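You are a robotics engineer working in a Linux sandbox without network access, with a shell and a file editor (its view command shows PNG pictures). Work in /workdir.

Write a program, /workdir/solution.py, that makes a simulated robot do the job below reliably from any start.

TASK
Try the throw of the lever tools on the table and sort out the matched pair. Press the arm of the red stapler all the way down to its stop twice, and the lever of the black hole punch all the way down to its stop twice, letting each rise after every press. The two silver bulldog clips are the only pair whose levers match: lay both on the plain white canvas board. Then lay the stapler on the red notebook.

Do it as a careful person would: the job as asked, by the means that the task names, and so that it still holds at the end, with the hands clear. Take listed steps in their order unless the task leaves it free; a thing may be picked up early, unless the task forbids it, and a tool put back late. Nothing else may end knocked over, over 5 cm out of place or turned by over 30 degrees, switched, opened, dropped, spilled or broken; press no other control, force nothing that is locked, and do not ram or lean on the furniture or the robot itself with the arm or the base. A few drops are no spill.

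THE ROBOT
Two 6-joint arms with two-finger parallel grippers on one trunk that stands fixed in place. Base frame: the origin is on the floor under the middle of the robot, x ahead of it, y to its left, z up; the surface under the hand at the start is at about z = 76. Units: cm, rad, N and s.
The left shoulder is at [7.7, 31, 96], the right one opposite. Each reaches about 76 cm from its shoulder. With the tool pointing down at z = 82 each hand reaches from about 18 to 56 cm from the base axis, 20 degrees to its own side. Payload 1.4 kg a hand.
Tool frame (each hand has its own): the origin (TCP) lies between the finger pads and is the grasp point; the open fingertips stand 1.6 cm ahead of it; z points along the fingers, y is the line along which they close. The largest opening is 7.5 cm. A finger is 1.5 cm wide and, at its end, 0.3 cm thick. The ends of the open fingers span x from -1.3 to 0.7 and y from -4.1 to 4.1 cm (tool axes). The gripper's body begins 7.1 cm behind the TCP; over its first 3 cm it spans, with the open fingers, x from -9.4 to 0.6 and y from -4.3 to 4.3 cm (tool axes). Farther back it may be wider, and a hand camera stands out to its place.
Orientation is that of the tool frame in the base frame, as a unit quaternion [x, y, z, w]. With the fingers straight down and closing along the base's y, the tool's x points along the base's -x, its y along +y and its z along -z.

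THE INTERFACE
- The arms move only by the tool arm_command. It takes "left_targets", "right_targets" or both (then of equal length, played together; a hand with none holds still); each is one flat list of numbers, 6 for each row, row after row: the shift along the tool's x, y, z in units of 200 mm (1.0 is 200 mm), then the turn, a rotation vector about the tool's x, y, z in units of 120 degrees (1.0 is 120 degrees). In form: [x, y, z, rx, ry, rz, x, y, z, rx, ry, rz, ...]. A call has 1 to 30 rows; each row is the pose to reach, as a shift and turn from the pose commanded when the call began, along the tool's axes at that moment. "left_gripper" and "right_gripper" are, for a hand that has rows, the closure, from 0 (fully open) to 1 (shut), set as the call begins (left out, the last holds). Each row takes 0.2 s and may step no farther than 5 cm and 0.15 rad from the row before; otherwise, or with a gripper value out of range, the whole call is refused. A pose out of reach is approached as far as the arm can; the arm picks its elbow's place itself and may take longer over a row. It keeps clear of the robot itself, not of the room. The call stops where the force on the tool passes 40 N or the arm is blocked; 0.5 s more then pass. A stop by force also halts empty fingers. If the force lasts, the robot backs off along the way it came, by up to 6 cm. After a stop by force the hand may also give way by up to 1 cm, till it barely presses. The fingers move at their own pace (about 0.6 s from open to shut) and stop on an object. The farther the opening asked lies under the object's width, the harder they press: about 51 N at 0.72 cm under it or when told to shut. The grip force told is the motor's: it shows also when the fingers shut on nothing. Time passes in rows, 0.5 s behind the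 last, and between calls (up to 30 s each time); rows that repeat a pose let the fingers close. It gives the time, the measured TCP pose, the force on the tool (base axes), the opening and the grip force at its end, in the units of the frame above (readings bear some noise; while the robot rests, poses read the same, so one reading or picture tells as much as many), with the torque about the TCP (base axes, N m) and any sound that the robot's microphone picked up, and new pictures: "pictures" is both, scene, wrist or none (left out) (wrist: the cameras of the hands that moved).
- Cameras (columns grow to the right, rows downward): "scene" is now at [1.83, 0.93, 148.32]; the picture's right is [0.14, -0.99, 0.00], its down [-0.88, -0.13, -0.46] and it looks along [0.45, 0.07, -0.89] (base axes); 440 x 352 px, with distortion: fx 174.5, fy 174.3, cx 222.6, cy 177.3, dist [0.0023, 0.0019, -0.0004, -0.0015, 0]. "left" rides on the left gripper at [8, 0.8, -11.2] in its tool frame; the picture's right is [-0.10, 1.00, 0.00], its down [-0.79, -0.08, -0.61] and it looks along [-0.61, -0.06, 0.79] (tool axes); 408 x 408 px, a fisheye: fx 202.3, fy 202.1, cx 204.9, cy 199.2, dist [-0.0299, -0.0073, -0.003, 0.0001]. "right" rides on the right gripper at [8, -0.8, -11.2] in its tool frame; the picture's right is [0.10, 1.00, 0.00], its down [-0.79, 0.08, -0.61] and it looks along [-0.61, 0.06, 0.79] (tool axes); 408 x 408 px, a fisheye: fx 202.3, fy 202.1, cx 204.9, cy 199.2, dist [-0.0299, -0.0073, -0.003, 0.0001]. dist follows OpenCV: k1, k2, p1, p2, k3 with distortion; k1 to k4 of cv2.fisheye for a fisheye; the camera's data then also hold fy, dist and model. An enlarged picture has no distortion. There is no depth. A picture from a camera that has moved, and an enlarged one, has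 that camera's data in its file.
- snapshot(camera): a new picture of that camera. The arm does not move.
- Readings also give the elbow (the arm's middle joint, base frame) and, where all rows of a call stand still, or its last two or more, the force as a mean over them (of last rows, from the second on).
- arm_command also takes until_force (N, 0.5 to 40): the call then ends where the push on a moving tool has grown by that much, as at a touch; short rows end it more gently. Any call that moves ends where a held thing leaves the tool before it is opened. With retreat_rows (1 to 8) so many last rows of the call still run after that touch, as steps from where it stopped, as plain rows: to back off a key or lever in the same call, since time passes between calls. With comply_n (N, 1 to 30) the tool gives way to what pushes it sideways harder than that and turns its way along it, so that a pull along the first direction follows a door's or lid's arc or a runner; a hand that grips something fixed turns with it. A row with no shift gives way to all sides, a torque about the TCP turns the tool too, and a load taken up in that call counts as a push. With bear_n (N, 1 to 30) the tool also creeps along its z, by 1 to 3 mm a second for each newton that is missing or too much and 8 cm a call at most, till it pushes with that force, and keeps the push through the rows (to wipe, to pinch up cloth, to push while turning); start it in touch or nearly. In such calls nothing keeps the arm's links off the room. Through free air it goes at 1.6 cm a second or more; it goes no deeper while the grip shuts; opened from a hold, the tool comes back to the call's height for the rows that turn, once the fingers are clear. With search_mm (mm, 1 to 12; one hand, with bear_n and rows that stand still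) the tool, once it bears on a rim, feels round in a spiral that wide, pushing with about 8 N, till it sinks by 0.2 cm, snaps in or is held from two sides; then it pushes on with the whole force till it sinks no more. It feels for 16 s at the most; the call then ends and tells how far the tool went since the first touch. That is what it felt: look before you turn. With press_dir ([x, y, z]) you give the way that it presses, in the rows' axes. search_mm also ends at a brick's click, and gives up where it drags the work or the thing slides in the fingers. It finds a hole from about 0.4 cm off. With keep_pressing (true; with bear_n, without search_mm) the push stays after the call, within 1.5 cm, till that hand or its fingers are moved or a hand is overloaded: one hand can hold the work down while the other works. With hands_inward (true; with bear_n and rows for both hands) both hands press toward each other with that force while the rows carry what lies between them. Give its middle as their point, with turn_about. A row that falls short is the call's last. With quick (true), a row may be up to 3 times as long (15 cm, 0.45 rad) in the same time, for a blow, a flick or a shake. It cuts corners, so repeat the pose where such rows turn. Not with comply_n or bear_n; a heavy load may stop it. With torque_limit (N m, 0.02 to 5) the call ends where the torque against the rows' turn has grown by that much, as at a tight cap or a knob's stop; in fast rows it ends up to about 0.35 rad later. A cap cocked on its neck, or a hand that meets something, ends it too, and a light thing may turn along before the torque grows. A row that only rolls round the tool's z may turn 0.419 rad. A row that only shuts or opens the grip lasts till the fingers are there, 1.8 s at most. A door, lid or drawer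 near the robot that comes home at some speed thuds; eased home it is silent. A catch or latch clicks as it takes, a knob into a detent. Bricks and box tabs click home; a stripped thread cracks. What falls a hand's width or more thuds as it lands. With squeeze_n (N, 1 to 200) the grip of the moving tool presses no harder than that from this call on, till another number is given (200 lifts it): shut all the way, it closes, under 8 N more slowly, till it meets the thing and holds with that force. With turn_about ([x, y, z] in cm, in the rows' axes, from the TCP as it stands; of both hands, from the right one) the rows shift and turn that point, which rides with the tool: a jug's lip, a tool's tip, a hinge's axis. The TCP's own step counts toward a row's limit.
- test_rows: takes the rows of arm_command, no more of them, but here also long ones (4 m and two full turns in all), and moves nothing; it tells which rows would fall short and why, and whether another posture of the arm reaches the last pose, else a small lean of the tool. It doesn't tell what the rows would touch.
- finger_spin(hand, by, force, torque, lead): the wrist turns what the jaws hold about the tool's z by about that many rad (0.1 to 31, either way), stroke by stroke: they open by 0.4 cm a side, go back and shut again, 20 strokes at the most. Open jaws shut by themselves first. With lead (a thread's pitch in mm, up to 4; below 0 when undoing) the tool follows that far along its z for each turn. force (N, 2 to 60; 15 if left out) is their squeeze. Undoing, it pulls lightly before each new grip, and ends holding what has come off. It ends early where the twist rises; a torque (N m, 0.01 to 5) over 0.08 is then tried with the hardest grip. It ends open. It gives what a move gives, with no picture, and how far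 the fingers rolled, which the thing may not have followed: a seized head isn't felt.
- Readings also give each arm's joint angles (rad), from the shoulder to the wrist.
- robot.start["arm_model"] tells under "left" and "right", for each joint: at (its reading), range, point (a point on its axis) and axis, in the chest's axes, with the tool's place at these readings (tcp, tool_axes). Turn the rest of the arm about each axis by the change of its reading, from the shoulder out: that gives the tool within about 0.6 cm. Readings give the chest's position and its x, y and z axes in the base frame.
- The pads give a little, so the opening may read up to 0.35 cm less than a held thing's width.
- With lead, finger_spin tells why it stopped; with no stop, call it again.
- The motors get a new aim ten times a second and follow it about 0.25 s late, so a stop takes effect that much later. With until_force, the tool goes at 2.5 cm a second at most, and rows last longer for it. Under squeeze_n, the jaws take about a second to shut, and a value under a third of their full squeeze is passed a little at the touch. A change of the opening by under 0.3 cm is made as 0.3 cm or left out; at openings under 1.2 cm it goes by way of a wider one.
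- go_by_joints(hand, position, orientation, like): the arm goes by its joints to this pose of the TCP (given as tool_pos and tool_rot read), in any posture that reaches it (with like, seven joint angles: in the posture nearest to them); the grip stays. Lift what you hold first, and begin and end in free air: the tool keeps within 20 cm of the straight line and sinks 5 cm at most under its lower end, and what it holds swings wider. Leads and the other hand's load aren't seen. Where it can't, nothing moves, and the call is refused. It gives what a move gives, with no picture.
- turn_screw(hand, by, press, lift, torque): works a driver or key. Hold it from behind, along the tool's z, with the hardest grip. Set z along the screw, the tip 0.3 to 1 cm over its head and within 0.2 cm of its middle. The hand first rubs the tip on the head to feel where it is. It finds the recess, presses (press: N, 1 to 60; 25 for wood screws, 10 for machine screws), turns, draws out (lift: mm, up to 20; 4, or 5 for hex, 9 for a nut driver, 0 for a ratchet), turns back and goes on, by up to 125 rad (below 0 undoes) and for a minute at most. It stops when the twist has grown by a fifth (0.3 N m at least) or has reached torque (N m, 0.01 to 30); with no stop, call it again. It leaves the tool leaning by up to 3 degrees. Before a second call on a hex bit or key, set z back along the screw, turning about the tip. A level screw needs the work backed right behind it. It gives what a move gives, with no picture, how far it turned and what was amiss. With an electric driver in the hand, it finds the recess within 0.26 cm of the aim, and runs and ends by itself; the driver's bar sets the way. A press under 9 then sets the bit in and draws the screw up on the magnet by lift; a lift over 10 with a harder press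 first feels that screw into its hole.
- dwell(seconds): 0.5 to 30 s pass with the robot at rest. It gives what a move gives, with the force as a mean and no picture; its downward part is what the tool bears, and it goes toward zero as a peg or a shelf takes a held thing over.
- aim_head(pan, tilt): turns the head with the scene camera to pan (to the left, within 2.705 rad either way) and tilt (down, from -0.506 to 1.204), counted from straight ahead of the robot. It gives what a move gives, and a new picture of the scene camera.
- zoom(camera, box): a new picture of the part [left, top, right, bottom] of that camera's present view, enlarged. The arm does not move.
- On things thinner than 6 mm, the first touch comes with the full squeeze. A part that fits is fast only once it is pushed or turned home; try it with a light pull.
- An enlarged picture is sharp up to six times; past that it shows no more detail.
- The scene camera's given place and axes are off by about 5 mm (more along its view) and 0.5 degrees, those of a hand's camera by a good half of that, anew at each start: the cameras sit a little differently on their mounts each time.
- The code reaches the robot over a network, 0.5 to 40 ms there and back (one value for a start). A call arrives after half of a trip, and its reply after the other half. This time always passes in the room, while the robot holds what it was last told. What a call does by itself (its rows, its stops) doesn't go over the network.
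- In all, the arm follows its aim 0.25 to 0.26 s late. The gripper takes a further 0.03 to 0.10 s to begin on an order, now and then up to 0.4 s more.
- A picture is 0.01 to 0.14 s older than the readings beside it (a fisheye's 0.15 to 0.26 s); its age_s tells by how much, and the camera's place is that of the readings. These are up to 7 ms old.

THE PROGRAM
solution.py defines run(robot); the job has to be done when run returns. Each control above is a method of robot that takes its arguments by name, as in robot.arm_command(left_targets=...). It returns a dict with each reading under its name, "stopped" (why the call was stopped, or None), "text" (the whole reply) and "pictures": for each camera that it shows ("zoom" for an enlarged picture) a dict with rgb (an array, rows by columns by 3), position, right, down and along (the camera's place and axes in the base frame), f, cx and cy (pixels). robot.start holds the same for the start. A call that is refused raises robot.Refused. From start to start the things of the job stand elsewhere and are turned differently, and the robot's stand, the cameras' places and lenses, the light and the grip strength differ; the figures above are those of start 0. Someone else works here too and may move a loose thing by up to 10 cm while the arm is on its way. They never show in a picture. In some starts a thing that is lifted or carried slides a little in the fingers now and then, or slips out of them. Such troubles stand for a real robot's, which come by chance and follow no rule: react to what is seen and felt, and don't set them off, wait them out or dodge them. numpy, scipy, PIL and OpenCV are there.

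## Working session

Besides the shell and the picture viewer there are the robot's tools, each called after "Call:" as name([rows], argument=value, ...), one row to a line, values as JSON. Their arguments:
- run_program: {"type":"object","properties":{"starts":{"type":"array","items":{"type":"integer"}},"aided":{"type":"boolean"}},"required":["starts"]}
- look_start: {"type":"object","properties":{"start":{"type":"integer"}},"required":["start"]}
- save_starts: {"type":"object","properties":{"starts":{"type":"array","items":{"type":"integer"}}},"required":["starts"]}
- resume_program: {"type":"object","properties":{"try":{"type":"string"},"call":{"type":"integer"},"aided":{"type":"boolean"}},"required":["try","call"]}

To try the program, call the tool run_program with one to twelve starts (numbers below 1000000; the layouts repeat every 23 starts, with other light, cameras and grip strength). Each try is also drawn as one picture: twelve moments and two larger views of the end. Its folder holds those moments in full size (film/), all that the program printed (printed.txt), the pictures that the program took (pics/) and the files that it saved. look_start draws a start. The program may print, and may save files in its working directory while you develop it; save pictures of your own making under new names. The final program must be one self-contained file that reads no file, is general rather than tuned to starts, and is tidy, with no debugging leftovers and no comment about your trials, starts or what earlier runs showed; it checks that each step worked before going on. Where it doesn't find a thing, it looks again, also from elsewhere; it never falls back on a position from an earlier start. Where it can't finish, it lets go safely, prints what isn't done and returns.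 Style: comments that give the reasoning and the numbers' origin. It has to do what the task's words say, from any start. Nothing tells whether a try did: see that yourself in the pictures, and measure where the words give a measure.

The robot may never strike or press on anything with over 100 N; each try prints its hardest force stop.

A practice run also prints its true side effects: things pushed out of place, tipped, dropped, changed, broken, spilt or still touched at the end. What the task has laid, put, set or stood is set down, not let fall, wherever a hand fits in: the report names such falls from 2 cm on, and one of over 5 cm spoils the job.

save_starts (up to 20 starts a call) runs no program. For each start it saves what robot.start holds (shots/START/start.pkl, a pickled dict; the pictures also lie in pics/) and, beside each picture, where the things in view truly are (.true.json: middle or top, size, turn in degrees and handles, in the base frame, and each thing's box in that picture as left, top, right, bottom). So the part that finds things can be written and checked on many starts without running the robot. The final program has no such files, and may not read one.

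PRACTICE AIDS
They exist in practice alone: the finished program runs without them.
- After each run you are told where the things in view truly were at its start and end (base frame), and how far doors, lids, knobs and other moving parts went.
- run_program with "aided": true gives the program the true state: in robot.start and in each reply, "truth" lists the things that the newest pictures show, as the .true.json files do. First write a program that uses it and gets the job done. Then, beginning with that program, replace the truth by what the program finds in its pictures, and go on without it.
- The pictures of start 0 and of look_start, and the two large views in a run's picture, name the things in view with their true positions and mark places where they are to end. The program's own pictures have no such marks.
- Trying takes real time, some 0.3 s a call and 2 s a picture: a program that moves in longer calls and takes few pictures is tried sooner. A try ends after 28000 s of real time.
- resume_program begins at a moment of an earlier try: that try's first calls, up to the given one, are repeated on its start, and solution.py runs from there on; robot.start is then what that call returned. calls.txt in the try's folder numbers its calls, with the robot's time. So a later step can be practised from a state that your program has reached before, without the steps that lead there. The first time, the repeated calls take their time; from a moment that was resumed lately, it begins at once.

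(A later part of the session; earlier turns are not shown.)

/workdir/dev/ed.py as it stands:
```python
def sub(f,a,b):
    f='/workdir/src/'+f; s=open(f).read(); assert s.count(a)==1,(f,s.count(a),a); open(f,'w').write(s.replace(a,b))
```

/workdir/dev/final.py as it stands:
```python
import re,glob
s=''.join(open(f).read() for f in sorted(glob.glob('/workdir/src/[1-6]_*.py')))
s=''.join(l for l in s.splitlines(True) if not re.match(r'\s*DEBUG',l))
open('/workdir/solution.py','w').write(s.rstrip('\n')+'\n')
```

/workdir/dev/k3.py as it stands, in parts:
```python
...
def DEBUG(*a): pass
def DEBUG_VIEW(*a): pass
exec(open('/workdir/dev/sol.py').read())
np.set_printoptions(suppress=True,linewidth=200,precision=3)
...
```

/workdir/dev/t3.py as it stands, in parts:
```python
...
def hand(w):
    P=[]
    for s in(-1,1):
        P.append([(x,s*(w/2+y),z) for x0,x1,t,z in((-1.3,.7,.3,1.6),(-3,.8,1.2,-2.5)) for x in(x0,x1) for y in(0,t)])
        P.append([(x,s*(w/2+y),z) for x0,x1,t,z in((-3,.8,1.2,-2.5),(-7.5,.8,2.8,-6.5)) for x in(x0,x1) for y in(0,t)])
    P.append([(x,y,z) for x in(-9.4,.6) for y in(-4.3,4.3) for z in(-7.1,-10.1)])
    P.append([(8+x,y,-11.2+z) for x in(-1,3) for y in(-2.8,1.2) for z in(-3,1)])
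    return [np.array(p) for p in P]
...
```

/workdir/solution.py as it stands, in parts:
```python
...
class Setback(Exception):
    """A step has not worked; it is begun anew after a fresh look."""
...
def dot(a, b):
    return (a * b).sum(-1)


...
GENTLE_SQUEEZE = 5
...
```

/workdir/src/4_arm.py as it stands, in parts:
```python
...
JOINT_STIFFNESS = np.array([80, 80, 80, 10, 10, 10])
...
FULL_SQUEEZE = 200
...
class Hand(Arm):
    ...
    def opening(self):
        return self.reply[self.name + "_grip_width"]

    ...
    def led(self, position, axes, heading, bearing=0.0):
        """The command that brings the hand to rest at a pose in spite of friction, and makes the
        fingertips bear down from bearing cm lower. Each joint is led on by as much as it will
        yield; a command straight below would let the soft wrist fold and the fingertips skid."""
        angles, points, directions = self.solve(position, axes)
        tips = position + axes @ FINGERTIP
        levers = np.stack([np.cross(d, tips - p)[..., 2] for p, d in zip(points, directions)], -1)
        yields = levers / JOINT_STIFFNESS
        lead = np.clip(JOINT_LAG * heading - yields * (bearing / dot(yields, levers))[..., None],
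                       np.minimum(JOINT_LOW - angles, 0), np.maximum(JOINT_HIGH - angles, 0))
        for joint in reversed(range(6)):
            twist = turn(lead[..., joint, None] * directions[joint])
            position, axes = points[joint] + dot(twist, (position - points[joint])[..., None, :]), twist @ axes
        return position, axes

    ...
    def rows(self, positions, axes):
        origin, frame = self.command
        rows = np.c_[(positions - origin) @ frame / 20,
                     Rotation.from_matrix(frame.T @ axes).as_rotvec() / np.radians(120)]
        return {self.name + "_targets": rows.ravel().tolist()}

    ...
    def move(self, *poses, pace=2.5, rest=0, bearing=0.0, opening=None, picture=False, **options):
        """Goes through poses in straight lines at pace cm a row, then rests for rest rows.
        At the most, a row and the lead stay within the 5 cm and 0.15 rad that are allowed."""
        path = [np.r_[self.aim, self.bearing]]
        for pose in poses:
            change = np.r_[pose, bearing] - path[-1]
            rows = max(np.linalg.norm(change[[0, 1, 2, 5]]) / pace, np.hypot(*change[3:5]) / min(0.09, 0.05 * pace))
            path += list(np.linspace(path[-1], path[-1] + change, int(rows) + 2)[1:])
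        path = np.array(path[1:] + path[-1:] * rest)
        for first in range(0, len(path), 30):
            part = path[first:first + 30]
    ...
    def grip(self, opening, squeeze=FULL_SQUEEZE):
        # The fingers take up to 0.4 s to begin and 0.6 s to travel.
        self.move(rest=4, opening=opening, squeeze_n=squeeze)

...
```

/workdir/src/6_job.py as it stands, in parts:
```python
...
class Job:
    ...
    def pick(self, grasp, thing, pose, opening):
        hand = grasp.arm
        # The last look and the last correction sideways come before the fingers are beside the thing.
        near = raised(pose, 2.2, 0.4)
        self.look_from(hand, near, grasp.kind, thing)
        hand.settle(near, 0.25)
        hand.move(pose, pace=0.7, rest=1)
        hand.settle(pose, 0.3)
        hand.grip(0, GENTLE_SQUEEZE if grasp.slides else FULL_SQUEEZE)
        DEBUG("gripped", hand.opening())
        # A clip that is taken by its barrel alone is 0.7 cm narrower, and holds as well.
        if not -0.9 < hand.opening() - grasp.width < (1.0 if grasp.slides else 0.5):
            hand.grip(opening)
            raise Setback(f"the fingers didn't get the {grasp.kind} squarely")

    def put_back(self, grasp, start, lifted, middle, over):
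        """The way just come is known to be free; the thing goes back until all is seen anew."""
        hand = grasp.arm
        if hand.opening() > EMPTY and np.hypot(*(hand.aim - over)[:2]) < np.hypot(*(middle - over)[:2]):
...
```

```bash
cd /workdir/dev && cat > /tmp/e4.py <<'EOF'
import sys,re; sys.path.insert(0,'/workdir/dev')
from ed import sub
for f in ('2_cam.py','3_find.py'):
    p='/workdir/src/'+f; s=open(p).read(); s=re.sub(r'\btrials\b','nearby',s); s=re.sub(r'\btrial\b','candidate',s); open(p,'w').write(s)
sub('4_arm.py','''        levers = np.stack([np.cross(d, tips - p)[..., 2] for p, d in zip(points, directions)], -1)
        yields = levers / JOINT_STIFFNESS
''','''        moments = np.stack([np.cross(d, tips - p)[..., 2] for p, d in zip(points, directions)], -1)
        yields = moments / JOINT_STIFFNESS
''')
sub('4_arm.py','dot(yields, levers)','dot(yields, moments)')
sub('6_job.py','''        hand.grip(0, GENTLE_SQUEEZE if grasp.slides else FULL_SQUEEZE)
        DEBUG("gripped", hand.opening())
        # A clip that is taken by its barrel alone is 0.7 cm narrower, and holds as well.
        if not -0.9 < hand.opening() - grasp.width < (1.0 if grasp.slides else 0.5):
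            hand.grip(opening)
            raise Setback(f"the fingers didn't get the {grasp.kind} squarely")
''','''        try:
            hand.grip(0, GENTLE_SQUEEZE if grasp.slides else FULL_SQUEEZE)
            DEBUG("gripped", hand.opening())
            # A clip that is taken by its barrel alone is 0.7 cm narrower, and holds as well.
            if not -0.9 < hand.opening() - grasp.width < (1.0 if grasp.slides else 0.5):
                raise Setback(f"the fingers didn't get the {grasp.kind} squarely")
        except Setback:
            hand.grip(opening)
            raise
''')
sub('4_arm.py','''        """Goes through poses in straight lines at pace cm a row, then rests for rest rows.
        At the most, a row and the lead stay within the 5 cm and 0.15 rad that are allowed."""''',
'''        """Goes through poses in straight lines at pace cm a row, then rests for rest rows; for
        bearing see led. A row and its lead stay within the 5 cm and 0.15 rad that are allowed."""''')
EOF
python /tmp/e4.py && cd .. && sh dev/build.sh && python dev/final.py && awk 'length>120{print FILENAME": "FNR}' solution.py; python -c "import ast;ast.parse(open('solution.py').read())"; grep -n -E "candidate|nearby" solution.py; cp solution.py dev/final_v3.py
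```

```text
392:        def misfit(candidate):
393:            error = np.einsum("pij,pj->pi", weights, project(shifted(cam, candidate), points) - middles)
394:            return np.r_[error.ravel(), 0.5 * candidate[:3]]
473:    """Climbs from pose to the best fit nearby. Returns the likeness and the pose."""
474:    def likeness(candidate):
475:        return Outline(view.cam, kind, candidate, base).likeness(view).item()
483:            nearby = [best[1] + step * spin(move, pose[2]) for move in moves]
484:            better = max(((likeness(candidate), candidate) for candidate in nearby), key=lambda fit: fit[0])
```

Call:
run_program(starts=[350,330,331,332,333,334,335,336,337,338,339,373])

```text
start 350: the program ran to its end; ended at 331 s after 200 calls; force stops 0; side effects: none; picture: runs/036_start350/film.png
truly, at the start (base frame, cm): stapler arm middle [33.2, 12.8, 80.1], turned to -0.0 degrees (shut 0.0, open 9.0); hole punch lever middle [63.6, -18.5, 81.8], turned to -0.0 degrees (shut 0.0, open 16.0); bulldog clip middle [38.2, 0.4, 76.8], turned 100.0 degrees; white canvas board middle [45.4, -12.0, 76.1], turned 130.0 degrees; bulldog clip middle [50.1, -21.9, 76.8], turned -12.0 degrees; stapler middle [33.4, 12.7, 77.6], turned 162.0 degrees; spare journal middle [71.7, 1.4, 76.7], turned 150.0 degrees; clip lever middle [38.0, 1.6, 77.3], turned to -31.0 degrees (shut -31.0, open 30.0); ribbon offcut middle [42.6, 24.4, 76.2], its own corners [[40.1, 24.3, 76.2], [44.5, 23.2, 76.2], [45.0, 24.5, 76.2], [40.7, 25.5, 76.2]], 100% lying open; clip lever middle [51.3, -22.2, 77.3], turned to -31.0 degrees (shut -31.0, open 30.0); large peach paint tube middle [52.8, 30.1, 77.4], turned -45.0 degrees; large pink paint tube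 middle [56.2, 26.1, 77.4], turned -37.0 degrees; hole punch middle [64.3, -17.7, 78.0], turned -45.0 degrees; white mixing dish middle [36.4, 46.3, 77.7], turned -45.0 degrees; tube cap middle [62.6, 28.4, 77.9], turned 145.0 degrees
truly, at the end (base frame, cm): stapler arm middle [71.3, 1.3, 81.5], turned to -0.0 degrees (shut 0.0, open 9.0); hole punch lever middle [63.7, -18.4, 81.8], turned to -0.0 degrees (shut 0.0, open 16.0); bulldog clip middle [48.2, -9.5, 77.1], turned 39.0 degrees; white canvas board middle [45.4, -12.0, 76.1], turned 130.0 degrees; bulldog clip middle [43.2, -13.5, 77.1], turned 39.0 degrees; stapler middle [71.4, 1.4, 79.0], turned -150.0 degrees; spare journal middle [71.7, 1.4, 76.7], turned 150.0 degrees; white mixing dish middle [36.4, 46.3, 77.7], turned -45.0 degrees; grey mixing dish middle [31.1, 53.7, 77.7], turned -45.0 degrees; large white paint tube middle [15.0, 52.6, 77.3], turned -46.0 degrees; nozzle cap middle [21.7, 59.1, 78.2], turned -46.0 degrees; large yellow paint tube middle [10.2, 57.4, 77.3], turned -45.0 degrees; green mixing dish middle [27.9, 64.0, 77.7], turned -45.0 degrees; nozzle cap middle [16.8, 64.1, 78.2], turned -45.0 degrees; brown board card middle [44.9, 54.8, 76.1], turned -53.0 degrees; cream board card middle [38.2, 62.9, 76.1], turned -39.0 degrees
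truly, parts that move: stapler arm turns from 0 (shut) to 9 (open) degrees: -0 at the start, -0 to 9 on the way, -0 at the end; hole punch lever turns from 0 (shut) to 16 (open) degrees: -0 at the start, -0 to 16 on the way, -0 at the end; clip lever turns from -31 (shut) to 30 (open) degrees: -31 at the start, -31 to -31 on the way, -31 at the end; clip lever turns from -31 (shut) to 30 (open) degrees: -31 at the start, -31 to -31 on the way, -31 at the end; clip lever turns from -31 (shut) to 30 (open) degrees: -31 at the start, -31 to -31 on the way, -31 at the end; clip lever turns from -31 (shut) to 30 (open) degrees: -31 at the start, -31 to -31 on the way, -31 at the end; clip lever turns from -31 (shut) to 30 (open) degrees: -31 at the start, -31 to -31 on the way, -31 at the end; clip lever turns from -31 (shut) to 30 (open) degrees: -31 at the start, -31 to -31 on the way, -31 at the end
Done: both levers pressed twice, both clips on the board, the stapler on the notebook.

start 330: the program ran to its end; ended at 257 s after 152 calls; force stops 0; side effects: none; picture: runs/036_start330/film.png
truly, at the start (base frame, cm): stapler arm middle [41.1, 23.0, 80.2], turned to -0.0 degrees (shut 0.0, open 9.0); hole punch lever middle [41.9, -18.0, 81.8], turned to -0.0 degrees (shut 0.0, open 16.0); bulldog clip middle [40.3, 12.1, 76.8], turned 166.0 degrees; white canvas board middle [32.8, 6.5, 76.1], turned -160.0 degrees; bulldog clip middle [31.7, -5.4, 76.8], turned -100.0 degrees; stapler middle [41.0, 23.1, 77.6], turned -18.0 degrees; spare journal middle [61.6, 0.5, 76.7], turned 79.0 degrees; clip lever middle [31.5, -6.6, 77.3], turned to -31.0 degrees (shut -31.0, open 30.0); clip lever middle [39.1, 12.3, 77.3], turned to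 -31.0 degrees (shut -31.0, open 30.0); hole punch middle [43.0, -18.0, 78.0], turned -90.0 degrees; ribbon offcut middle [57.3, 27.1, 76.2], its own corners [[55.5, 28.8, 76.2], [57.8, 24.9, 76.2], [59.1, 25.5, 76.2], [56.8, 29.3, 76.2]], 100% lying open; large pink paint tube middle [68.2, 18.7, 77.4], turned -82.0 degrees; large peach paint tube middle [68.6, 24.0, 77.4], turned -90.0 degrees; wide flat brush middle [59.7, -24.1, 76.7], turned 0.0 degrees
truly, at the end (base frame, cm): stapler arm middle [59.7, 0.5, 81.5], turned to -0.0 degrees (shut 0.0, open 9.0); hole punch lever middle [41.9, -18.0, 81.8], turned to -0.0 degrees (shut 0.0, open 16.0); bulldog clip middle [32.0, 9.3, 77.1], turned 111.0 degrees; white canvas board middle [32.8, 6.5, 76.1], turned -160.0 degrees; bulldog clip middle [34.1, 3.4, 77.1], turned 125.0 degrees; stapler middle [59.6, 0.6, 79.0], turned -11.0 degrees; spare journal middle [61.6, 0.5, 76.7], turned 79.0 degrees; hole punch middle [43.0, -18.0, 78.0], turned -90.0 degrees; clip lever middle [31.6, 10.4, 77.6], turned to -31.0 degrees (shut -31.0, open 30.0); ribbon offcut middle [57.3, 27.1, 76.2], its own corners [[55.5, 28.8, 76.2], [57.8, 24.9, 76.2], [59.1, 25.5, 76.2], [56.8, 29.3, 76.2]], 100% lying open; clip lever middle [33.4, 4.4, 77.6], turned to -31.0 degrees (shut -31.0, open 30.0)
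truly, parts that move: stapler arm turns from 0 (shut) to 9 (open) degrees: -0 at the start, -0 to 9 on the way, -0 at the end; hole punch lever turns from 0 (shut) to 16 (open) degrees: -0 at the start, -0 to 16 on the way, -0 at the end; clip lever turns from -31 (shut) to 30 (open) degrees: -31 at the start, -31 to -31 on the way, -31 at the end; clip lever turns from -31 (shut) to 30 (open) degrees: -31 at the start, -31 to -31 on the way, -31 at the end; wide flat brush bristles turns from -45 (shut) to 45 (open) degrees: 0.1 at the start, 0.1 to 0.1 on the way, 0.1 at the end; clip lever turns from -31 (shut) to 30 (open) degrees: -31 at the start, -31 to -31 on the way, -31 at the end; clip lever turns from -31 (shut) to 30 (open) degrees: -31 at the start, -31 to -31 on the way, -31 at the end; clip lever turns from -31 (shut) to 30 (open) degrees: -31 at the start, -31 to -31 on the way, -31 at the end
Done: both levers pressed twice, both clips on the board, the stapler on the notebook.

start 331: the program ran to its end; ended at 276 s after 162 calls; force stops 0; side effects: none; picture: runs/036_start331/film.png
truly, at the start (base frame, cm): stapler arm middle [45.7, 23.9, 80.2], turned to -0.0 degrees (shut 0.0, open 9.0); hole punch lever middle [46.9, -13.0, 81.8], turned to -0.0 degrees (shut 0.0, open 16.0); bulldog clip middle [38.0, 14.7, 76.8], turned 127.0 degrees; white canvas board middle [35.2, 5.0, 76.1], turned -24.0 degrees; bulldog clip middle [37.0, -7.2, 76.8], turned -12.0 degrees; stapler middle [45.6, 23.9, 77.6], turned -15.0 degrees; spare journal middle [70.1, 1.2, 76.7], turned 2.0 degrees; clip lever middle [38.2, -7.5, 77.3], turned to -31.0 degrees (shut -31.0, open 30.0); hole punch middle [48.0, -13.0, 78.0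], turned -90.0 degrees; clip lever middle [37.2, 15.6, 77.3], turned to -31.0 degrees (shut -31.0, open 30.0)
truly, at the end (base frame, cm): stapler arm middle [69.0, 3.2, 81.5], turned to -0.0 degrees (shut 0.0, open 9.0); hole punch lever middle [46.9, -13.0, 81.8], turned to -0.0 degrees (shut 0.0, open 16.0); bulldog clip middle [36.4, 7.6, 77.1], turned -113.0 degrees; white canvas board middle [35.2, 5.0, 76.1], turned -24.0 degrees; bulldog clip middle [34.0, 2.4, 77.1], turned 64.0 degrees; stapler middle [68.9, 3.3, 79.0], turned -43.0 degrees; spare journal middle [70.1, 1.2, 76.7], turned 2.0 degrees; clip lever middle [35.9, 6.5, 77.6], turned to -31.0 degrees (shut -31.0, open 30.0); hole punch middle [48.0, -13.0, 78.0], turned -90.0 degrees; ribbon offcut middle [62.3, 32.1, 76.2], its own corners [[60.5, 33.8, 76.2], [62.9, 29.9, 76.2], [64.1, 30.4, 76.2], [61.8, 34.3, 76.2]], 100% lying open; clip lever middle [34.5, 3.5, 77.6], turned to -31.0 degrees (shut -31.0, open 30.0)
truly, parts that move: stapler arm turns from 0 (shut) to 9 (open) degrees: -0 at the start, -0 to 9 on the way, -0 at the end; hole punch lever turns from 0 (shut) to 16 (open) degrees: -0 at the start, -0 to 16 on the way, -0 at the end; clip lever turns from -31 (shut) to 30 (open) degrees: -31 at the start, -31 to -31 on the way, -31 at the end; clip lever turns from -31 (shut) to 30 (open) degrees: -31 at the start, -31 to -31 on the way, -31 at the end; wide flat brush bristles turns from -45 (shut) to 45 (open) degrees: 0.1 at the start, 0.1 to 0.1 on the way, 0.1 at the end; clip lever turns from -31 (shut) to 30 (open) degrees: -31 at the start, -31 to -31 on the way, -31 at the end; clip lever turns from -31 (shut) to 30 (open) degrees: -31 at the start, -31 to -31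 on the way, -31 at the end; clip lever turns from -31 (shut) to 30 (open) degrees: -31 at the start, -31 to -31 on the way, -31 at the end
Setback: the clip is not where it was
Done: both levers pressed twice, both clips on the board, the stapler on the notebook.

start 332: the program ran to its end; ended at 252 s after 147 calls; force stops 0; side effects: none; picture: runs/036_start332/film.png
truly, at the start (base frame, cm): stapler arm middle [35.4, 17.6, 80.1], turned to -0.0 degrees (shut 0.0, open 9.0); hole punch lever middle [41.9, -23.0, 81.8], turned to -0.0 degrees (shut 0.0, open 16.0); bulldog clip middle [24.9, 3.5, 76.8], turned 95.0 degrees; white canvas board middle [34.4, -5.3, 76.1], turned -8.0 degrees; bulldog clip middle [26.9, -24.1, 76.8], turned 139.0 degrees; stapler middle [35.3, 17.7, 77.6], turned -66.0 degrees; spare journal middle [57.0, -4.2, 76.7], turned -77.0 degrees; clip lever middle [24.8, 4.7, 77.3], turned to -31.0 degrees (shut -31.0, open 30.0); clip lever middle [26.1, -23.3, 77.3], turned to -31.0 degrees (shut -31.0, open 30.0); hole punch middle [43.0, -23.0, 78.0], turned -90.0 degrees; ribbon offcut middle [57.3, 22.1, 76.2], its own corners [[55.5, 23.8, 76.2], [57.8, 19.9, 76.2], [59.1, 20.5, 76.2], [56.8, 24.3, 76.2]], 100% lying open; wide flat brush middle [59.7, -29.1, 76.7], turned 0.0 degrees; large pink paint tube middle [68.2, 13.7, 77.4], turned -82.0 degrees
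truly, at the end (base frame, cm): stapler arm middle [56.2, -4.9, 81.5], turned to -0.0 degrees (shut 0.0, open 9.0); hole punch lever middle [41.9, -23.0, 81.8], turned to -0.0 degrees (shut 0.0, open 16.0); bulldog clip middle [34.9, -1.8, 77.1], turned 82.0 degrees; white canvas board middle [34.4, -5.3, 76.1], turned -8.0 degrees; bulldog clip middle [33.7, -8.5, 77.1], turned -100.0 degrees; stapler middle [56.3, -4.8, 79.0], turned -151.0 degrees; spare journal middle [57.0, -4.2, 76.7], turned -77.0 degrees; hole punch middle [43.0, -23.0, 78.0], turned -90.0 degrees; clip lever middle [33.5, -9.6, 77.6], turned to -31.0 degrees (shut -31.0, open 30.0); large white paint tube middle [57.8, 61.6, 77.3], turned -91.0 degrees; ribbon offcut middle [57.3, 22.1, 76.2], its own corners [[55.5, 23.8, 76.2], [57.8, 19.9, 76.2], [59.1, 20.5, 76.2], [56.8, 24.3, 76.2]], 100% lying open
truly, parts that move: stapler arm turns from 0 (shut) to 9 (open) degrees: -0 at the start, -0 to 9 on the way, -0 at the end; hole punch lever turns from 0 (shut) to 16 (open) degrees: -0 at the start, -0 to 16 on the way, -0 at the end; clip lever turns from -31 (shut) to 30 (open) degrees: -31 at the start, -31 to -31 on the way, -31 at the end; clip lever turns from -31 (shut) to 30 (open) degrees: -31 at the start, -31 to -31 on the way, -31 at the end; wide flat brush bristles turns from -45 (shut) to 45 (open) degrees: 0.1 at the start, 0.1 to 0.1 on the way, 0.1 at the end; clip lever turns from -31 (shut) to 30 (open) degrees: -31 at the start, -31 to -31 on the way, -31 at the end; clip lever turns from -31 (shut) to 30 (open) degrees: -31 at the start, -31 to -31 on the way, -31 at the end; clip lever turns from -31 (shut) to 30 (open) degrees: -31 at the start, -31 to -31 on the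 way, -31 at the end
Done: both levers pressed twice, both clips on the board, the stapler on the notebook.

start 333: the program ran to its end; ended at 328 s after 188 calls; force stops 0; side effects: none; picture: runs/036_start333/film.png
truly, at the start (base frame, cm): stapler arm middle [37.0, 20.4, 80.2], turned to -0.0 degrees (shut 0.0, open 9.0); hole punch lever middle [36.9, -18.0, 81.8], turned to -0.0 degrees (shut 0.0, open 16.0); bulldog clip middle [21.2, 9.8, 76.8], turned 89.0 degrees; white canvas board middle [39.5, -0.1, 76.2], turned 0.0 degrees; bulldog clip middle [24.0, -16.9, 76.8], turned -2.0 degrees; stapler middle [36.9, 20.3, 77.7], turned 39.0 degrees; spare journal middle [57.3, -6.5, 76.7], turned 19.0 degrees; clip lever middle [25.2, -16.9, 77.3], turned to -31.0 degrees (shut -31.0, open 30.0); hole punch middle [38.0, -18.0, 78.0], turned -90.0 degrees; clip lever middle [21.2, 11.0, 77.3], turned to -31.0 degrees (shut -31.0, open 30.0); wide flat brush middle [54.7, -24.1, 76.7], turned 0.0 degrees; ribbon offcut middle [52.3, 27.1, 76.2], its own corners [[50.5, 28.8, 76.2], [52.8, 25.0, 76.2], [54.1, 25.5, 76.2], [51.8, 29.3, 76.2]], 100% lying open; large white paint tube middle [52.8, 66.6, 77.3], turned -91.0 degrees
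truly, at the end (base frame, cm): stapler arm middle [58.5, -5.8, 81.5], turned to -0.0 degrees (shut 0.0, open 9.0); hole punch lever middle [36.9, -18.0, 81.8], turned to -0.0 degrees (shut 0.0, open 16.0); bulldog clip middle [39.6, 2.9, 77.2], turned 89.0 degrees; white canvas board middle [39.5, -0.1, 76.2], turned 0.0 degrees; bulldog clip middle [39.8, -2.5, 77.2], turned 91.0 degrees; stapler middle [58.4, -5.7, 79.0], turned -56.0 degrees; spare journal middle [57.3, -6.5, 76.7], turned 19.0 degrees; hole punch middle [38.0, -18.0, 78.0], turned -90.0 degrees; ribbon offcut middle [52.3, 27.1, 76.2], its own corners [[50.5, 28.8, 76.2], [52.8, 25.0, 76.2], [54.1, 25.5, 76.2], [51.8, 29.3, 76.2]], 100% lying open; wide flat brush middle [54.7, -24.1, 76.7], turned 0.0 degrees; large white paint tube middle [52.8, 66.6, 77.3], turned -91.0 degrees; white mixing dish middle [63.5, 47.0, 77.7], turned -90.0 degrees; clip lever middle [39.6, 4.1, 77.6], turned to -31.0 degrees (shut -31.0, open 30.0)
truly, parts that move: stapler arm turns from 0 (shut) to 9 (open) degrees: -0 at the start, -0 to 9 on the way, -0 at the end; hole punch lever turns from 0 (shut) to 16 (open) degrees: -0 at the start, -0 to 16 on the way, -0 at the end; clip lever turns from -31 (shut) to 30 (open) degrees: -31 at the start, -31 to -31 on the way, -31 at the end; clip lever turns from -31 (shut) to 30 (open) degrees: -31 at the start, -31 to -31 on the way, -31 at the end; wide flat brush bristles turns from -45 (shut) to 45 (open) degrees: 0.1 at the start, 0.1 to 0.1 on the way, 0.1 at the end; clip lever turns from -31 (shut) to 30 (open) degrees: -31 at the start, -31 to -31 on the way, -31 at the end; clip lever turns from -31 (shut) to 30 (open) degrees: -31 at the start, -31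 to -31 on the way, -31 at the end; clip lever turns from -31 (shut) to 30 (open) degrees: -31 at the start, -31 to -31 on the way, -31 at the end
Setback: the clip is not where it was
Done: both levers pressed twice, both clips on the board, the stapler on the notebook.

start 334: the program ran to its end; ended at 276 s after 170 calls; force stops 0; side effects: none; picture: runs/036_start334/film.png
truly, at the start (base frame, cm): stapler arm middle [45.6, 28.7, 80.2], turned to -0.0 degrees (shut 0.0, open 9.0); hole punch lever middle [46.9, -13.0, 81.8], turned to -0.0 degrees (shut 0.0, open 16.0); bulldog clip middle [35.9, 10.7, 76.8], turned 163.0 degrees; white canvas board middle [43.4, 3.2, 76.1], turned 98.0 degrees; bulldog clip middle [34.7, -13.2, 76.8], turned -175.0 degrees; stapler middle [45.5, 28.7, 77.6], turned 4.0 degrees; spare journal middle [64.9, 3.2, 76.7], turned -175.0 degrees; clip lever middle [33.5, -13.3, 77.3], turned to -31.0 degrees (shut -31.0, open 30.0); clip lever middle [34.8, 11.0, 77.3], turned to -31.0 degrees (shut -31.0, open 30.0); hole punch middle [48.0, -13.0, 78.0], turned -90.0 degrees
truly, at the end (base frame, cm): stapler arm middle [65.9, 3.0, 81.5], turned to -0.0 degrees (shut 0.0, open 9.0); hole punch lever middle [46.9, -13.0, 81.8], turned to -0.0 degrees (shut 0.0, open 16.0); bulldog clip middle [40.1, 2.6, 77.1], turned -171.0 degrees; white canvas board middle [43.4, 3.2, 76.1], turned 98.0 degrees; bulldog clip middle [46.7, 2.5, 77.1], turned -173.0 degrees; stapler middle [65.8, 3.1, 79.0], turned -56.0 degrees; spare journal middle [64.9, 3.2, 76.7], turned -175.0 degrees; hole punch middle [48.0, -13.0, 78.0], turned -90.0 degrees; ribbon offcut middle [62.3, 32.1, 76.2], its own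 corners [[60.5, 33.8, 76.2], [62.9, 29.9, 76.2], [64.1, 30.4, 76.2], [61.8, 34.3, 76.2]], 100% lying open
truly, parts that move: stapler arm turns from 0 (shut) to 9 (open) degrees: -0 at the start, -0 to 9 on the way, -0 at the end; hole punch lever turns from 0 (shut) to 16 (open) degrees: -0 at the start, -0 to 16 on the way, -0 at the end; clip lever turns from -31 (shut) to 30 (open) degrees: -31 at the start, -31 to -31 on the way, -31 at the end; clip lever turns from -31 (shut) to 30 (open) degrees: -31 at the start, -31 to -31 on the way, -31 at the end; wide flat brush bristles turns from -45 (shut) to 45 (open) degrees: 0.1 at the start, 0.1 to 0.1 on the way, 0.1 at the end; clip lever turns from -31 (shut) to 30 (open) degrees: -31 at the start, -31 to -31 on the way, -31 at the end; clip lever turns from -31 (shut) to 30 (open) degrees: -31 at the start, -31 to -31 on the way, -31 at the end; clip lever turns from -31 (shut) to 30 (open) degrees: -31 at the start, -31 to -31 on the way, -31 at the end
Setback: the right arm stopped: stopped in row 5 (right hand): the held thing left the tool; the commanded pose is now the measured one
Done: both levers pressed twice, both clips on the board, the stapler on the notebook.

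start 335: the program ran to its end; ended at 266 s after 149 calls; force stops 0; side effects: none; picture: runs/036_start335/film.png
truly, at the start (base frame, cm): stapler arm middle [39.2, 20.7, 80.1], turned to -0.0 degrees (shut 0.0, open 9.0); hole punch lever middle [41.9, -18.0, 81.8], turned to -0.0 degrees (shut 0.0, open 16.0); bulldog clip middle [29.1, 16.0, 76.8], turned 58.0 degrees; white canvas board middle [42.3, -4.3, 76.2], turned 90.0 degrees; bulldog clip middle [30.3, -18.4, 76.8], turned 178.0 degrees; stapler middle [39.2, 20.6, 77.6], turned 89.0 degrees; spare journal middle [61.8, -12.2, 76.7], turned -92.0 degrees; clip lever middle [29.7, 17.0, 77.3], turned to -31.0 degrees (shut -31.0, open 30.0); clip lever middle [29.1, -18.3, 77.3], turned to -31.0 degrees (shut -31.0, open 30.0); hole punch middle [43.0, -18.0, 78.0], turned -90.0 degrees; ribbon offcut middle [57.3, 27.1, 76.2], its own corners [[55.5, 28.8, 76.2], [57.8, 24.9, 76.2], [59.1, 25.5, 76.2], [56.8, 29.3, 76.2]], 100% lying open; wide flat brush middle [59.7, -24.1, 76.7], turned 0.0 degrees; large pink paint tube middle [68.2, 18.7, 77.4], turned -82.0 degrees
truly, at the end (base frame, cm): stapler arm middle [62.3, -9.9, 81.5], turned to -0.0 degrees (shut 0.0, open 9.0); hole punch lever middle [41.9, -18.0, 81.8], turned to -0.0 degrees (shut 0.0, open 16.0); bulldog clip middle [45.5, -4.4, 77.2], turned -4.0 degrees; white canvas board middle [42.3, -4.3, 76.2], turned 90.0 degrees; bulldog clip middle [39.2, -4.4, 77.1], turned 178.0 degrees; stapler middle [62.1, -9.9, 79.0], turned -2.0 degrees; spare journal middle [61.8, -12.2, 76.7], turned -92.0 degrees; hole punch middle [43.0, -18.0, 78.0], turned -90.0 degrees; ribbon offcut middle [57.3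, 27.1, 76.2], its own corners [[55.5, 28.8, 76.2], [57.8, 24.9, 76.2], [59.1, 25.5, 76.2], [56.8, 29.3, 76.2]], 100% lying open
truly, parts that move: stapler arm turns from 0 (shut) to 9 (open) degrees: -0 at the start, -0 to 9 on the way, -0 at the end; hole punch lever turns from 0 (shut) to 16 (open) degrees: -0 at the start, -0 to 16 on the way, -0 at the end; clip lever turns from -31 (shut) to 30 (open) degrees: -31 at the start, -31 to -31 on the way, -31 at the end; clip lever turns from -31 (shut) to 30 (open) degrees: -31 at the start, -31 to -31 on the way, -31 at the end; wide flat brush bristles turns from -45 (shut) to 45 (open) degrees: 0.1 at the start, 0.1 to 0.1 on the way, 0.1 at the end; clip lever turns from -31 (shut) to 30 (open) degrees: -31 at the start, -31 to -31 on the way, -31 at the end; clip lever turns from -31 (shut) to 30 (open) degrees: -31 at the start, -31 to -31 on the way, -31 at the end; clip lever turns from -31 (shut) to 30 (open) degrees: -31 at the start, -31 to -31 on the way, -31 at the end
Done: both levers pressed twice, both clips on the board, the stapler on the notebook.

start 336: the program ran to its end; ended at 248 s after 147 calls; force stops 0; side effects: none; picture: runs/036_start336/film.png
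truly, at the start (base frame, cm): stapler arm middle [41.3, 15.4, 80.2], turned to -0.0 degrees (shut 0.0, open 9.0); hole punch lever middle [41.9, -23.0, 81.8], turned to -0.0 degrees (shut 0.0, open 16.0); bulldog clip middle [28.4, 4.5, 76.8], turned -56.0 degrees; white canvas board middle [42.0, -7.0, 76.2], turned -124.0 degrees; bulldog clip middle [25.9, -5.1, 76.8], turned -31.0 degrees; stapler middle [41.2, 15.5, 77.7], turned -19.0 degrees; spare journal middle [63.7, -14.0, 76.7], turned -170.0 degrees; clip lever middle [29.1, 3.5, 77.3], turned to -31.0 degrees (shut -31.0, open 30.0); clip lever middle [26.9, -5.7, 77.3], turned to -31.0 degrees (shut -31.0, open 30.0); hole punch middle [43.0, -23.0, 78.0], turned -90.0 degrees; ribbon offcut middle [57.3, 22.1, 76.2], its own corners [[55.5, 23.8, 76.2], [57.8, 19.9, 76.2], [59.1, 20.5, 76.2], [56.8, 24.3, 76.2]], 100% lying open; wide flat brush middle [59.7, -29.1, 76.7], turned 0.0 degrees; large pink paint tube middle [68.2, 13.7, 77.4], turned -82.0 degrees
truly, at the end (base frame, cm): stapler arm middle [62.3, -13.4, 81.5], turned to -0.0 degrees (shut 0.0, open 9.0); hole punch lever middle [41.9, -23.0, 81.8], turned to -0.0 degrees (shut 0.0, open 16.0); bulldog clip middle [45.0, -9.3, 77.2], turned -34.0 degrees; white canvas board middle [42.0, -7.0, 76.2], turned -124.0 degrees; bulldog clip middle [39.4, -5.4, 77.2], turned -33.0 degrees; stapler middle [62.2, -13.3, 79.0], turned -50.0 degrees; spare journal middle [63.7, -14.0, 76.7], turned -170.0 degrees; hole punch middle [43.0, -23.0, 78.0], turned -90.0 degrees; clip lever middle [46.0, -10.0, 77.7], turned to -31.0 degrees (shut -31.0, open 30.0); ribbon offcut middle [57.3, 22.1, 76.2], its own corners [[55.5, 23.8, 76.2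], [57.8, 19.9, 76.2], [59.1, 20.5, 76.2], [56.8, 24.3, 76.2]], 100% lying open; clip lever middle [40.4, -6.1, 77.6], turned to -31.0 degrees (shut -31.0, open 30.0); large white paint tube middle [57.8, 61.6, 77.3], turned -91.0 degrees; wide flat brush middle [59.7, -29.1, 76.7], turned 0.0 degrees
truly, parts that move: stapler arm turns from 0 (shut) to 9 (open) degrees: -0 at the start, -0 to 9 on the way, -0 at the end; hole punch lever turns from 0 (shut) to 16 (open) degrees: -0 at the start, -0 to 16 on the way, -0 at the end; clip lever turns from -31 (shut) to 30 (open) degrees: -31 at the start, -31 to -31 on the way, -31 at the end; clip lever turns from -31 (shut) to 30 (open) degrees: -31 at the start, -31 to -31 on the way, -31 at the end; wide flat brush bristles turns from -45 (shut) to 45 (open) degrees: 0.1 at the start, 0.1 to 0.1 on the way, 0.1 at the end; clip lever turns from -31 (shut) to 30 (open) degrees: -31 at the start, -31 to -31 on the way, -31 at the end; clip lever turns from -31 (shut) to 30 (open) degrees: -31 at the start, -31 to -31 on the way, -31 at the end; clip lever turns from -31 (shut) to 30 (open) degrees: -31 at the start, -31 to -31 on the way, -31 at the end
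Done: both levers pressed twice, both clips on the board, the stapler on the notebook.

start 337: the program ran to its end; ended at 279 s after 164 calls; force stops 0; side effects: none; picture: runs/036_start337/film.png
truly, at the start (base frame, cm): stapler arm middle [43.2, 20.8, 80.1], turned to -0.0 degrees (shut 0.0, open 9.0); hole punch lever middle [41.9, -18.0, 81.8], turned to -0.0 degrees (shut 0.0, open 16.0); bulldog clip middle [37.1, 17.2, 76.8], turned 174.0 degrees; white canvas board middle [33.9, 3.9, 76.1], turned -106.0 degrees; bulldog clip middle [32.0, -17.0, 76.8], turned -64.0 degrees; stapler middle [43.2, 20.7, 77.6], turned 89.0 degrees; spare journal middle [61.7, -7.2, 76.7], turned 90.0 degrees; clip lever middle [32.5, -18.1, 77.3], turned to -31.0 degrees (shut -31.0, open 30.0); hole punch middle [43.0, -18.0, 78.0], turned -90.0 degrees; clip lever middle [35.9, 17.4, 77.3], turned to -31.0 degrees (shut -31.0, open 30.0); wide flat brush middle [59.7, -24.1, 76.7], turned 0.0 degrees; ribbon offcut middle [57.3, 27.1, 76.2], its own corners [[55.5, 28.8, 76.2], [57.8, 24.9, 76.2], [59.1, 25.5, 76.2], [56.8, 29.3, 76.2]], 100% lying open; large white paint tube middle [57.8, 66.6, 77.3], turned -91.0 degrees
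truly, at the end (base frame, cm): stapler arm middle [62.6, -6.5, 81.5], turned to -0.0 degrees (shut 0.0, open 9.0); hole punch lever middle [41.9, -18.0, 81.8], turned to -0.0 degrees (shut 0.0, open 16.0); bulldog clip middle [30.7, 4.6, 77.1], turned 164.0 degrees; white canvas board middle [33.9, 3.9, 76.1], turned -105.0 degrees; bulldog clip middle [37.0, 3.3, 77.1], turned -16.0 degrees; stapler middle [62.5, -6.5, 79.0], turned 1.0 degrees; spare journal middle [61.7, -7.2, 76.7], turned 90.0 degrees; hole punch middle [43.0, -18.0, 78.0], turned -90.0 degrees; ribbon offcut middle [57.3, 27.1, 76.2], its own corners [[55.5, 28.8, 76.2], [57.8, 24.9, 76.2], [59.1, 25.5, 76.2], [56.8, 29.3, 76.2]], 100% lying open; clip lever middle [29.6, 4.9, 77.6], turned to -31.0 degrees (shut -31.0, open 30.0)
truly, parts that move: stapler arm turns from 0 (shut) to 9 (open) degrees: -0 at the start, -0 to 9 on the way, -0 at the end; hole punch lever turns from 0 (shut) to 16 (open) degrees: -0 at the start, -0 to 16 on the way, -0 at the end; clip lever turns from -31 (shut) to 30 (open) degrees: -31 at the start, -31 to -31 on the way, -31 at the end; clip lever turns from -31 (shut) to 30 (open) degrees: -31 at the start, -31 to -31 on the way, -31 at the end; wide flat brush bristles turns from -45 (shut) to 45 (open) degrees: 0.1 at the start, 0.1 to 0.1 on the way, 0.1 at the end; clip lever turns from -31 (shut) to 30 (open) degrees: -31 at the start, -31 to -31 on the way, -31 at the end; clip lever turns from -31 (shut) to 30 (open) degrees: -31 at the start, -31 to -31 on the way, -31 at the end; clip lever turns from -31 (shut) to 30 (open) degrees: -31 at the start, -31 to -31 on the way, -31 at the end
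Setback: the clip is not where it was
Done: both levers pressed twice, both clips on the board, the stapler on the notebook.

start 338: the program ran to its end; ended at 257 s after 151 calls; force stops 0; side effects: none; picture: runs/036_start338/film.png
truly, at the start (base frame, cm): stapler arm middle [46.5, 21.8, 80.1], turned to -0.0 degrees (shut 0.0, open 9.0); hole punch lever middle [46.9, -23.0, 81.8], turned to -0.0 degrees (shut 0.0, open 16.0); bulldog clip middle [32.4, -5.4, 76.8], turned -108.0 degrees; white canvas board middle [40.1, -1.5, 76.1], turned -179.0 degrees; bulldog clip middle [48.1, -12.3, 76.8], turned 100.0 degrees; stapler middle [46.4, 21.9, 77.6], turned -51.0 degrees; spare journal middle [63.8, -7.9, 76.7], turned 175.0 degrees; clip lever middle [32.1, -6.5, 77.3], turned to -31.0 degrees (shut -31.0, open 30.0); clip lever middle [47.9, -11.1, 77.3], turned to -31.0 degrees (shut -31.0, open 30.0); hole punch middle [48.0, -23.0, 78.0], turned -90.0 degrees
truly, at the end (base frame, cm): stapler arm middle [63.9, -7.8, 81.5], turned to -0.0 degrees (shut 0.0, open 9.0); hole punch lever middle [46.9, -23.0, 81.8], turned to -0.0 degrees (shut 0.0, open 16.0); bulldog clip middle [39.9, -4.8, 77.1], turned -87.0 degrees; white canvas board middle [39.7, -1.4, 76.1], turned 180.0 degrees; bulldog clip middle [39.4, 1.8, 77.1], turned 90.0 degrees; stapler middle [63.8, -7.7, 79.0], turned -49.0 degrees; spare journal middle [63.8, -7.9, 76.7], turned 175.0 degrees; hole punch middle [48.0, -23.0, 78.0], turned -90.0 degrees; clip lever middle [39.9, -6.0, 77.6], turned to -31.0 degrees (shut -31.0, open 30.0)
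truly, parts that move: stapler arm turns from 0 (shut) to 9 (open) degrees: -0 at the start, -0 to 9 on the way, -0 at the end; hole punch lever turns from 0 (shut) to 16 (open) degrees: -0 at the start, -0 to 16 on the way, -0 at the end; clip lever turns from -31 (shut) to 30 (open) degrees: -31 at the start, -31 to -31 on the way, -31 at the end; clip lever turns from -31 (shut) to 30 (open) degrees: -31 at the start, -31 to -31 on the way, -31 at the end; clip lever turns from -31 (shut) to 30 (open) degrees: -31 at the start, -31 to -31 on the way, -31 at the end; wide flat brush bristles turns from -45 (shut) to 45 (open) degrees: 0.1 at the start, 0.1 to 0.1 on the way, 0.1 at the end; clip lever turns from -31 (shut) to 30 (open) degrees: -31 at the start, -31 to -31 on the way, -31 at the end; clip lever turns from -31 (shut) to 30 (open) degrees: -31 at the start, -31 to -31 on the way, -31 at the end
Done: both levers pressed twice, both clips on the board, the stapler on the notebook.

start 339: the program ran to its end; ended at 250 s after 151 calls; force stops 0; side effects: none; picture: runs/036_start339/film.png
truly, at the start (base frame, cm): stapler arm middle [44.7, 21.3, 80.1], turned to -0.0 degrees (shut 0.0, open 9.0); hole punch lever middle [41.9, -18.0, 81.8], turned to -0.0 degrees (shut 0.0, open 16.0); bulldog clip middle [35.3, 16.5, 76.8], turned -156.0 degrees; white canvas board middle [38.4, -4.0, 76.1], turned 85.0 degrees; bulldog clip middle [27.7, -10.1, 76.8], turned 153.0 degrees; stapler middle [44.7, 21.4, 77.6], turned -93.0 degrees; spare journal middle [62.3, 2.3, 76.7], turned -91.0 degrees; clip lever middle [26.7, -9.6, 77.3], turned to -31.0 degrees (shut -31.0, open 30.0); hole punch middle [43.0, -18.0, 78.0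], turned -90.0 degrees; clip lever middle [34.2, 16.0, 77.3], turned to -31.0 degrees (shut -31.0, open 30.0); wide flat brush middle [59.7, -24.1, 76.7], turned 0.0 degrees; large white paint tube middle [57.8, 66.6, 77.3], turned -91.0 degrees
truly, at the end (base frame, cm): stapler arm middle [62.3, 3.7, 81.5], turned to -0.0 degrees (shut 0.0, open 9.0); hole punch lever middle [41.9, -18.0, 81.8], turned to -0.0 degrees (shut 0.0, open 16.0); bulldog clip middle [41.3, -4.3, 77.1], turned 175.0 degrees; white canvas board middle [38.4, -4.0, 76.1], turned 85.0 degrees; bulldog clip middle [34.9, -3.6, 77.1], turned 176.0 degrees; stapler middle [62.1, 3.7, 79.0], turned -17.0 degrees; spare journal middle [62.3, 2.3, 76.7], turned -91.0 degrees; hole punch middle [43.0, -18.0, 78.0], turned -90.0 degrees; ribbon offcut middle [57.3, 27.1, 76.2], its own corners [[55.5, 28.8, 76.2], [57.8, 24.9, 76.2], [59.1, 25.5, 76.2], [56.8, 29.3, 76.2]], 100% lying open
truly, parts that move: stapler arm turns from 0 (shut) to 9 (open) degrees: -0 at the start, -0 to 9 on the way, -0 at the end; hole punch lever turns from 0 (shut) to 16 (open) degrees: -0 at the start, -0 to 16 on the way, -0 at the end; clip lever turns from -31 (shut) to 30 (open) degrees: -31 at the start, -31 to -31 on the way, -31 at the end; clip lever turns from -31 (shut) to 30 (open) degrees: -31 at the start, -31 to -31 on the way, -31 at the end; clip lever turns from -31 (shut) to 30 (open) degrees: -31 at the start, -31 to -31 on the way, -31 at the end; wide flat brush bristles turns from -45 (shut) to 45 (open) degrees: 0.1 at the start, 0.1 to 0.1 on the way, 0.1 at the end; clip lever turns from -31 (shut) to 30 (open) degrees: -31 at the start, -31 to -31 on the way, -31 at the end; clip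 lever turns from -31 (shut) to 30 (open) degrees: -31 at the start, -31 to -31 on the way, -31 at the end
Done: both levers pressed twice, both clips on the board, the stapler on the notebook.

start 373: the program ran to its end; ended at 324 s after 195 calls; force stops 0; side effects: none; picture: runs/036_start373/film.png
truly, at the start (base frame, cm): stapler arm middle [33.2, 12.8, 80.1], turned to -0.0 degrees (shut 0.0, open 9.0); hole punch lever middle [63.6, -18.4, 81.8], turned to -0.0 degrees (shut 0.0, open 16.0); bulldog clip middle [38.2, 0.4, 76.8], turned 100.0 degrees; white canvas board middle [45.4, -12.0, 76.1], turned 130.0 degrees; bulldog clip middle [50.1, -21.9, 76.8], turned -12.0 degrees; stapler middle [33.4, 12.7, 77.6], turned 162.0 degrees; spare journal middle [71.7, 1.4, 76.7], turned 150.0 degrees; white mixing dish middle [36.4, 46.3, 77.7], turned -45.0 degrees; grey mixing dish middle [31.1, 53.8, 77.7], turned -45.0 degrees; large white paint tube middle [15.0, 52.7, 77.3], turned -46.0 degrees; nozzle cap middle [21.7, 59.2, 78.2], turned -46.0 degrees; clip lever middle [38.0, 1.6, 77.3], turned to -31.0 degrees (shut -31.0, open 30.0); green mixing dish middle [27.9, 64.0, 77.7], turned -45.0 degrees; large yellow paint tube middle [10.2, 57.4, 77.3], turned -45.0 degrees; brown board card middle [44.9, 54.8, 76.1], turned -53.0 degrees; nozzle cap middle [16.8, 64.1, 78.2], turned -45.0 degrees
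truly, at the end (base frame, cm): stapler arm middle [71.0, 0.7, 81.5], turned to -0.0 degrees (shut 0.0, open 9.0); hole punch lever middle [63.6, -18.4, 81.8], turned to -0.0 degrees (shut 0.0, open 16.0); bulldog clip middle [47.6, -10.1, 77.1], turned 39.0 degrees; white canvas board middle [45.4, -12.0, 76.1], turned 130.0 degrees; bulldog clip middle [42.9, -13.9, 77.1], turned 41.0 degrees; stapler middle [71.1, 0.8, 79.0], turned -150.0 degrees; spare journal middle [71.7, 1.4, 76.7], turned 150.0 degrees; white mixing dish middle [36.4, 46.3, 77.7], turned -45.0 degrees; grey mixing dish middle [31.1, 53.8, 77.7], turned -45.0 degrees; large white paint tube middle [15.0, 52.7, 77.3], turned -46.0 degrees; nozzle cap middle [21.7, 59.2, 78.2], turned -46.0 degrees; large yellow paint tube middle [10.2, 57.4, 77.3], turned -45.0 degrees; green mixing dish middle [27.9, 64.0, 77.7], turned -45.0 degrees; nozzle cap middle [16.8, 64.1, 78.2], turned -45.0 degrees; brown board card middle [44.9, 54.8, 76.1], turned -53.0 degrees; cream board card middle [38.2, 62.9, 76.1], turned -39.0 degrees
truly, parts that move: stapler arm turns from 0 (shut) to 9 (open) degrees: -0 at the start, -0 to 9 on the way, -0 at the end; hole punch lever turns from 0 (shut) to 16 (open) degrees: -0 at the start, -0 to 16 on the way, -0 at the end; clip lever turns from -31 (shut) to 30 (open) degrees: -31 at the start, -31 to -31 on the way, -31 at the end; clip lever turns from -31 (shut) to 30 (open) degrees: -31 at the start, -31 to -31 on the way, -31 at the end; clip lever turns from -31 (shut) to 30 (open) degrees: -31 at the start, -31 to -31 on the way, -31 at the end; clip lever turns from -31 (shut) to 30 (open) degrees: -31 at the start, -31 to -31 on the way, -31 at the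 end; clip lever turns from -31 (shut) to 30 (open) degrees: -31 at the start, -31 to -31 on the way, -31 at the end; clip lever turns from -31 (shut) to 30 (open) degrees: -31 at the start, -31 to -31 on the way, -31 at the end
Done: both levers pressed twice, both clips on the board, the stapler on the notebook.
```

```bash
cd /workdir && ls runs/036_start334; head -c 1500 runs/036_start334/calls.txt; echo ...; grep -n -i -E "left the tool|thud" runs/036_start334/calls.txt | cut -c1-260; cat runs/036_start334/printed.txt | cut -c1-200
```

```text
calls.txt
film
film.png
pics
printed.txt
solution.py
1 1.8 s arm_command
2 5.3 s arm_command
3 6.3 s aim_head
4 6.3 s zoom
5 6.4 s zoom
6 6.4 s zoom
7 6.4 s zoom
8 22.6 s arm_command
9 27.4 s arm_command
10 31.1 s arm_command
11 35.9 s arm_command
12 37.4 s arm_command
13 37.4 s test_rows
14 40.9 s arm_command
15 42.0 s arm_command
16 44.9 s arm_command
17 47.8 s arm_command
18 49.1 s arm_command
19 50.4 s arm_command
20 52.0 s arm_command
21 52.9 s arm_command
22 54.0 s arm_command
23 56.6 s arm_command
24 58.9 s arm_command
25 60.6 s arm_command
26 62.0 s arm_command
27 63.3 s arm_command
28 64.8 s arm_command
29 65.9 s arm_command
30 69.4 s arm_command
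31 70.4 s aim_head
32 70.5 s zoom
33 70.5 s zoom
34 70.5 s zoom
35 70.5 s zoom
36 72.3 s arm_command
37 72.3 s test_rows
38 77.2 s arm_command
39 78.3 s arm_command
40 81.4 s arm_command
41 84.6 s arm_command
42 86.1 s arm_command
43 87.4 s arm_command
44 88.8 s arm_command
45 90.1 s arm_command
46 91.4 s arm_command
47 93.3 s arm_command
48 94.2 s arm_command
49 95.3 s arm_command
50 98.2 s arm_command
51 100.5 s arm_command
52 102.2 s arm_command
53 103.5 s arm_command
54 104.8 s arm_command
55 106.1 s arm_command
56 107.5 s arm_command
57 108.8 s arm_command
58 110.7 s arm_command
59 111.6 s arm_command
60 116.7 s arm_command
61 117.7 s aim_head
62 117.7 s zoom
63 117.8 s zoom
64 117.8 s zoom
65 117.8 s zoom
66 119.2 s test_rows
67 122.6 s arm_command
68 124.5 s arm_command
69 126.9 s arm_command
70 129.7 s arm_command
71 131.2 s arm_command
72 132.9 s arm_command
73 135.4 ...
Setback: the right arm stopped: stopped in row 5 (right hand): the held thing left the tool; the commanded pose is now the measured one
Done: both levers pressed twice, both clips on the board, the stapler on the notebook.
```

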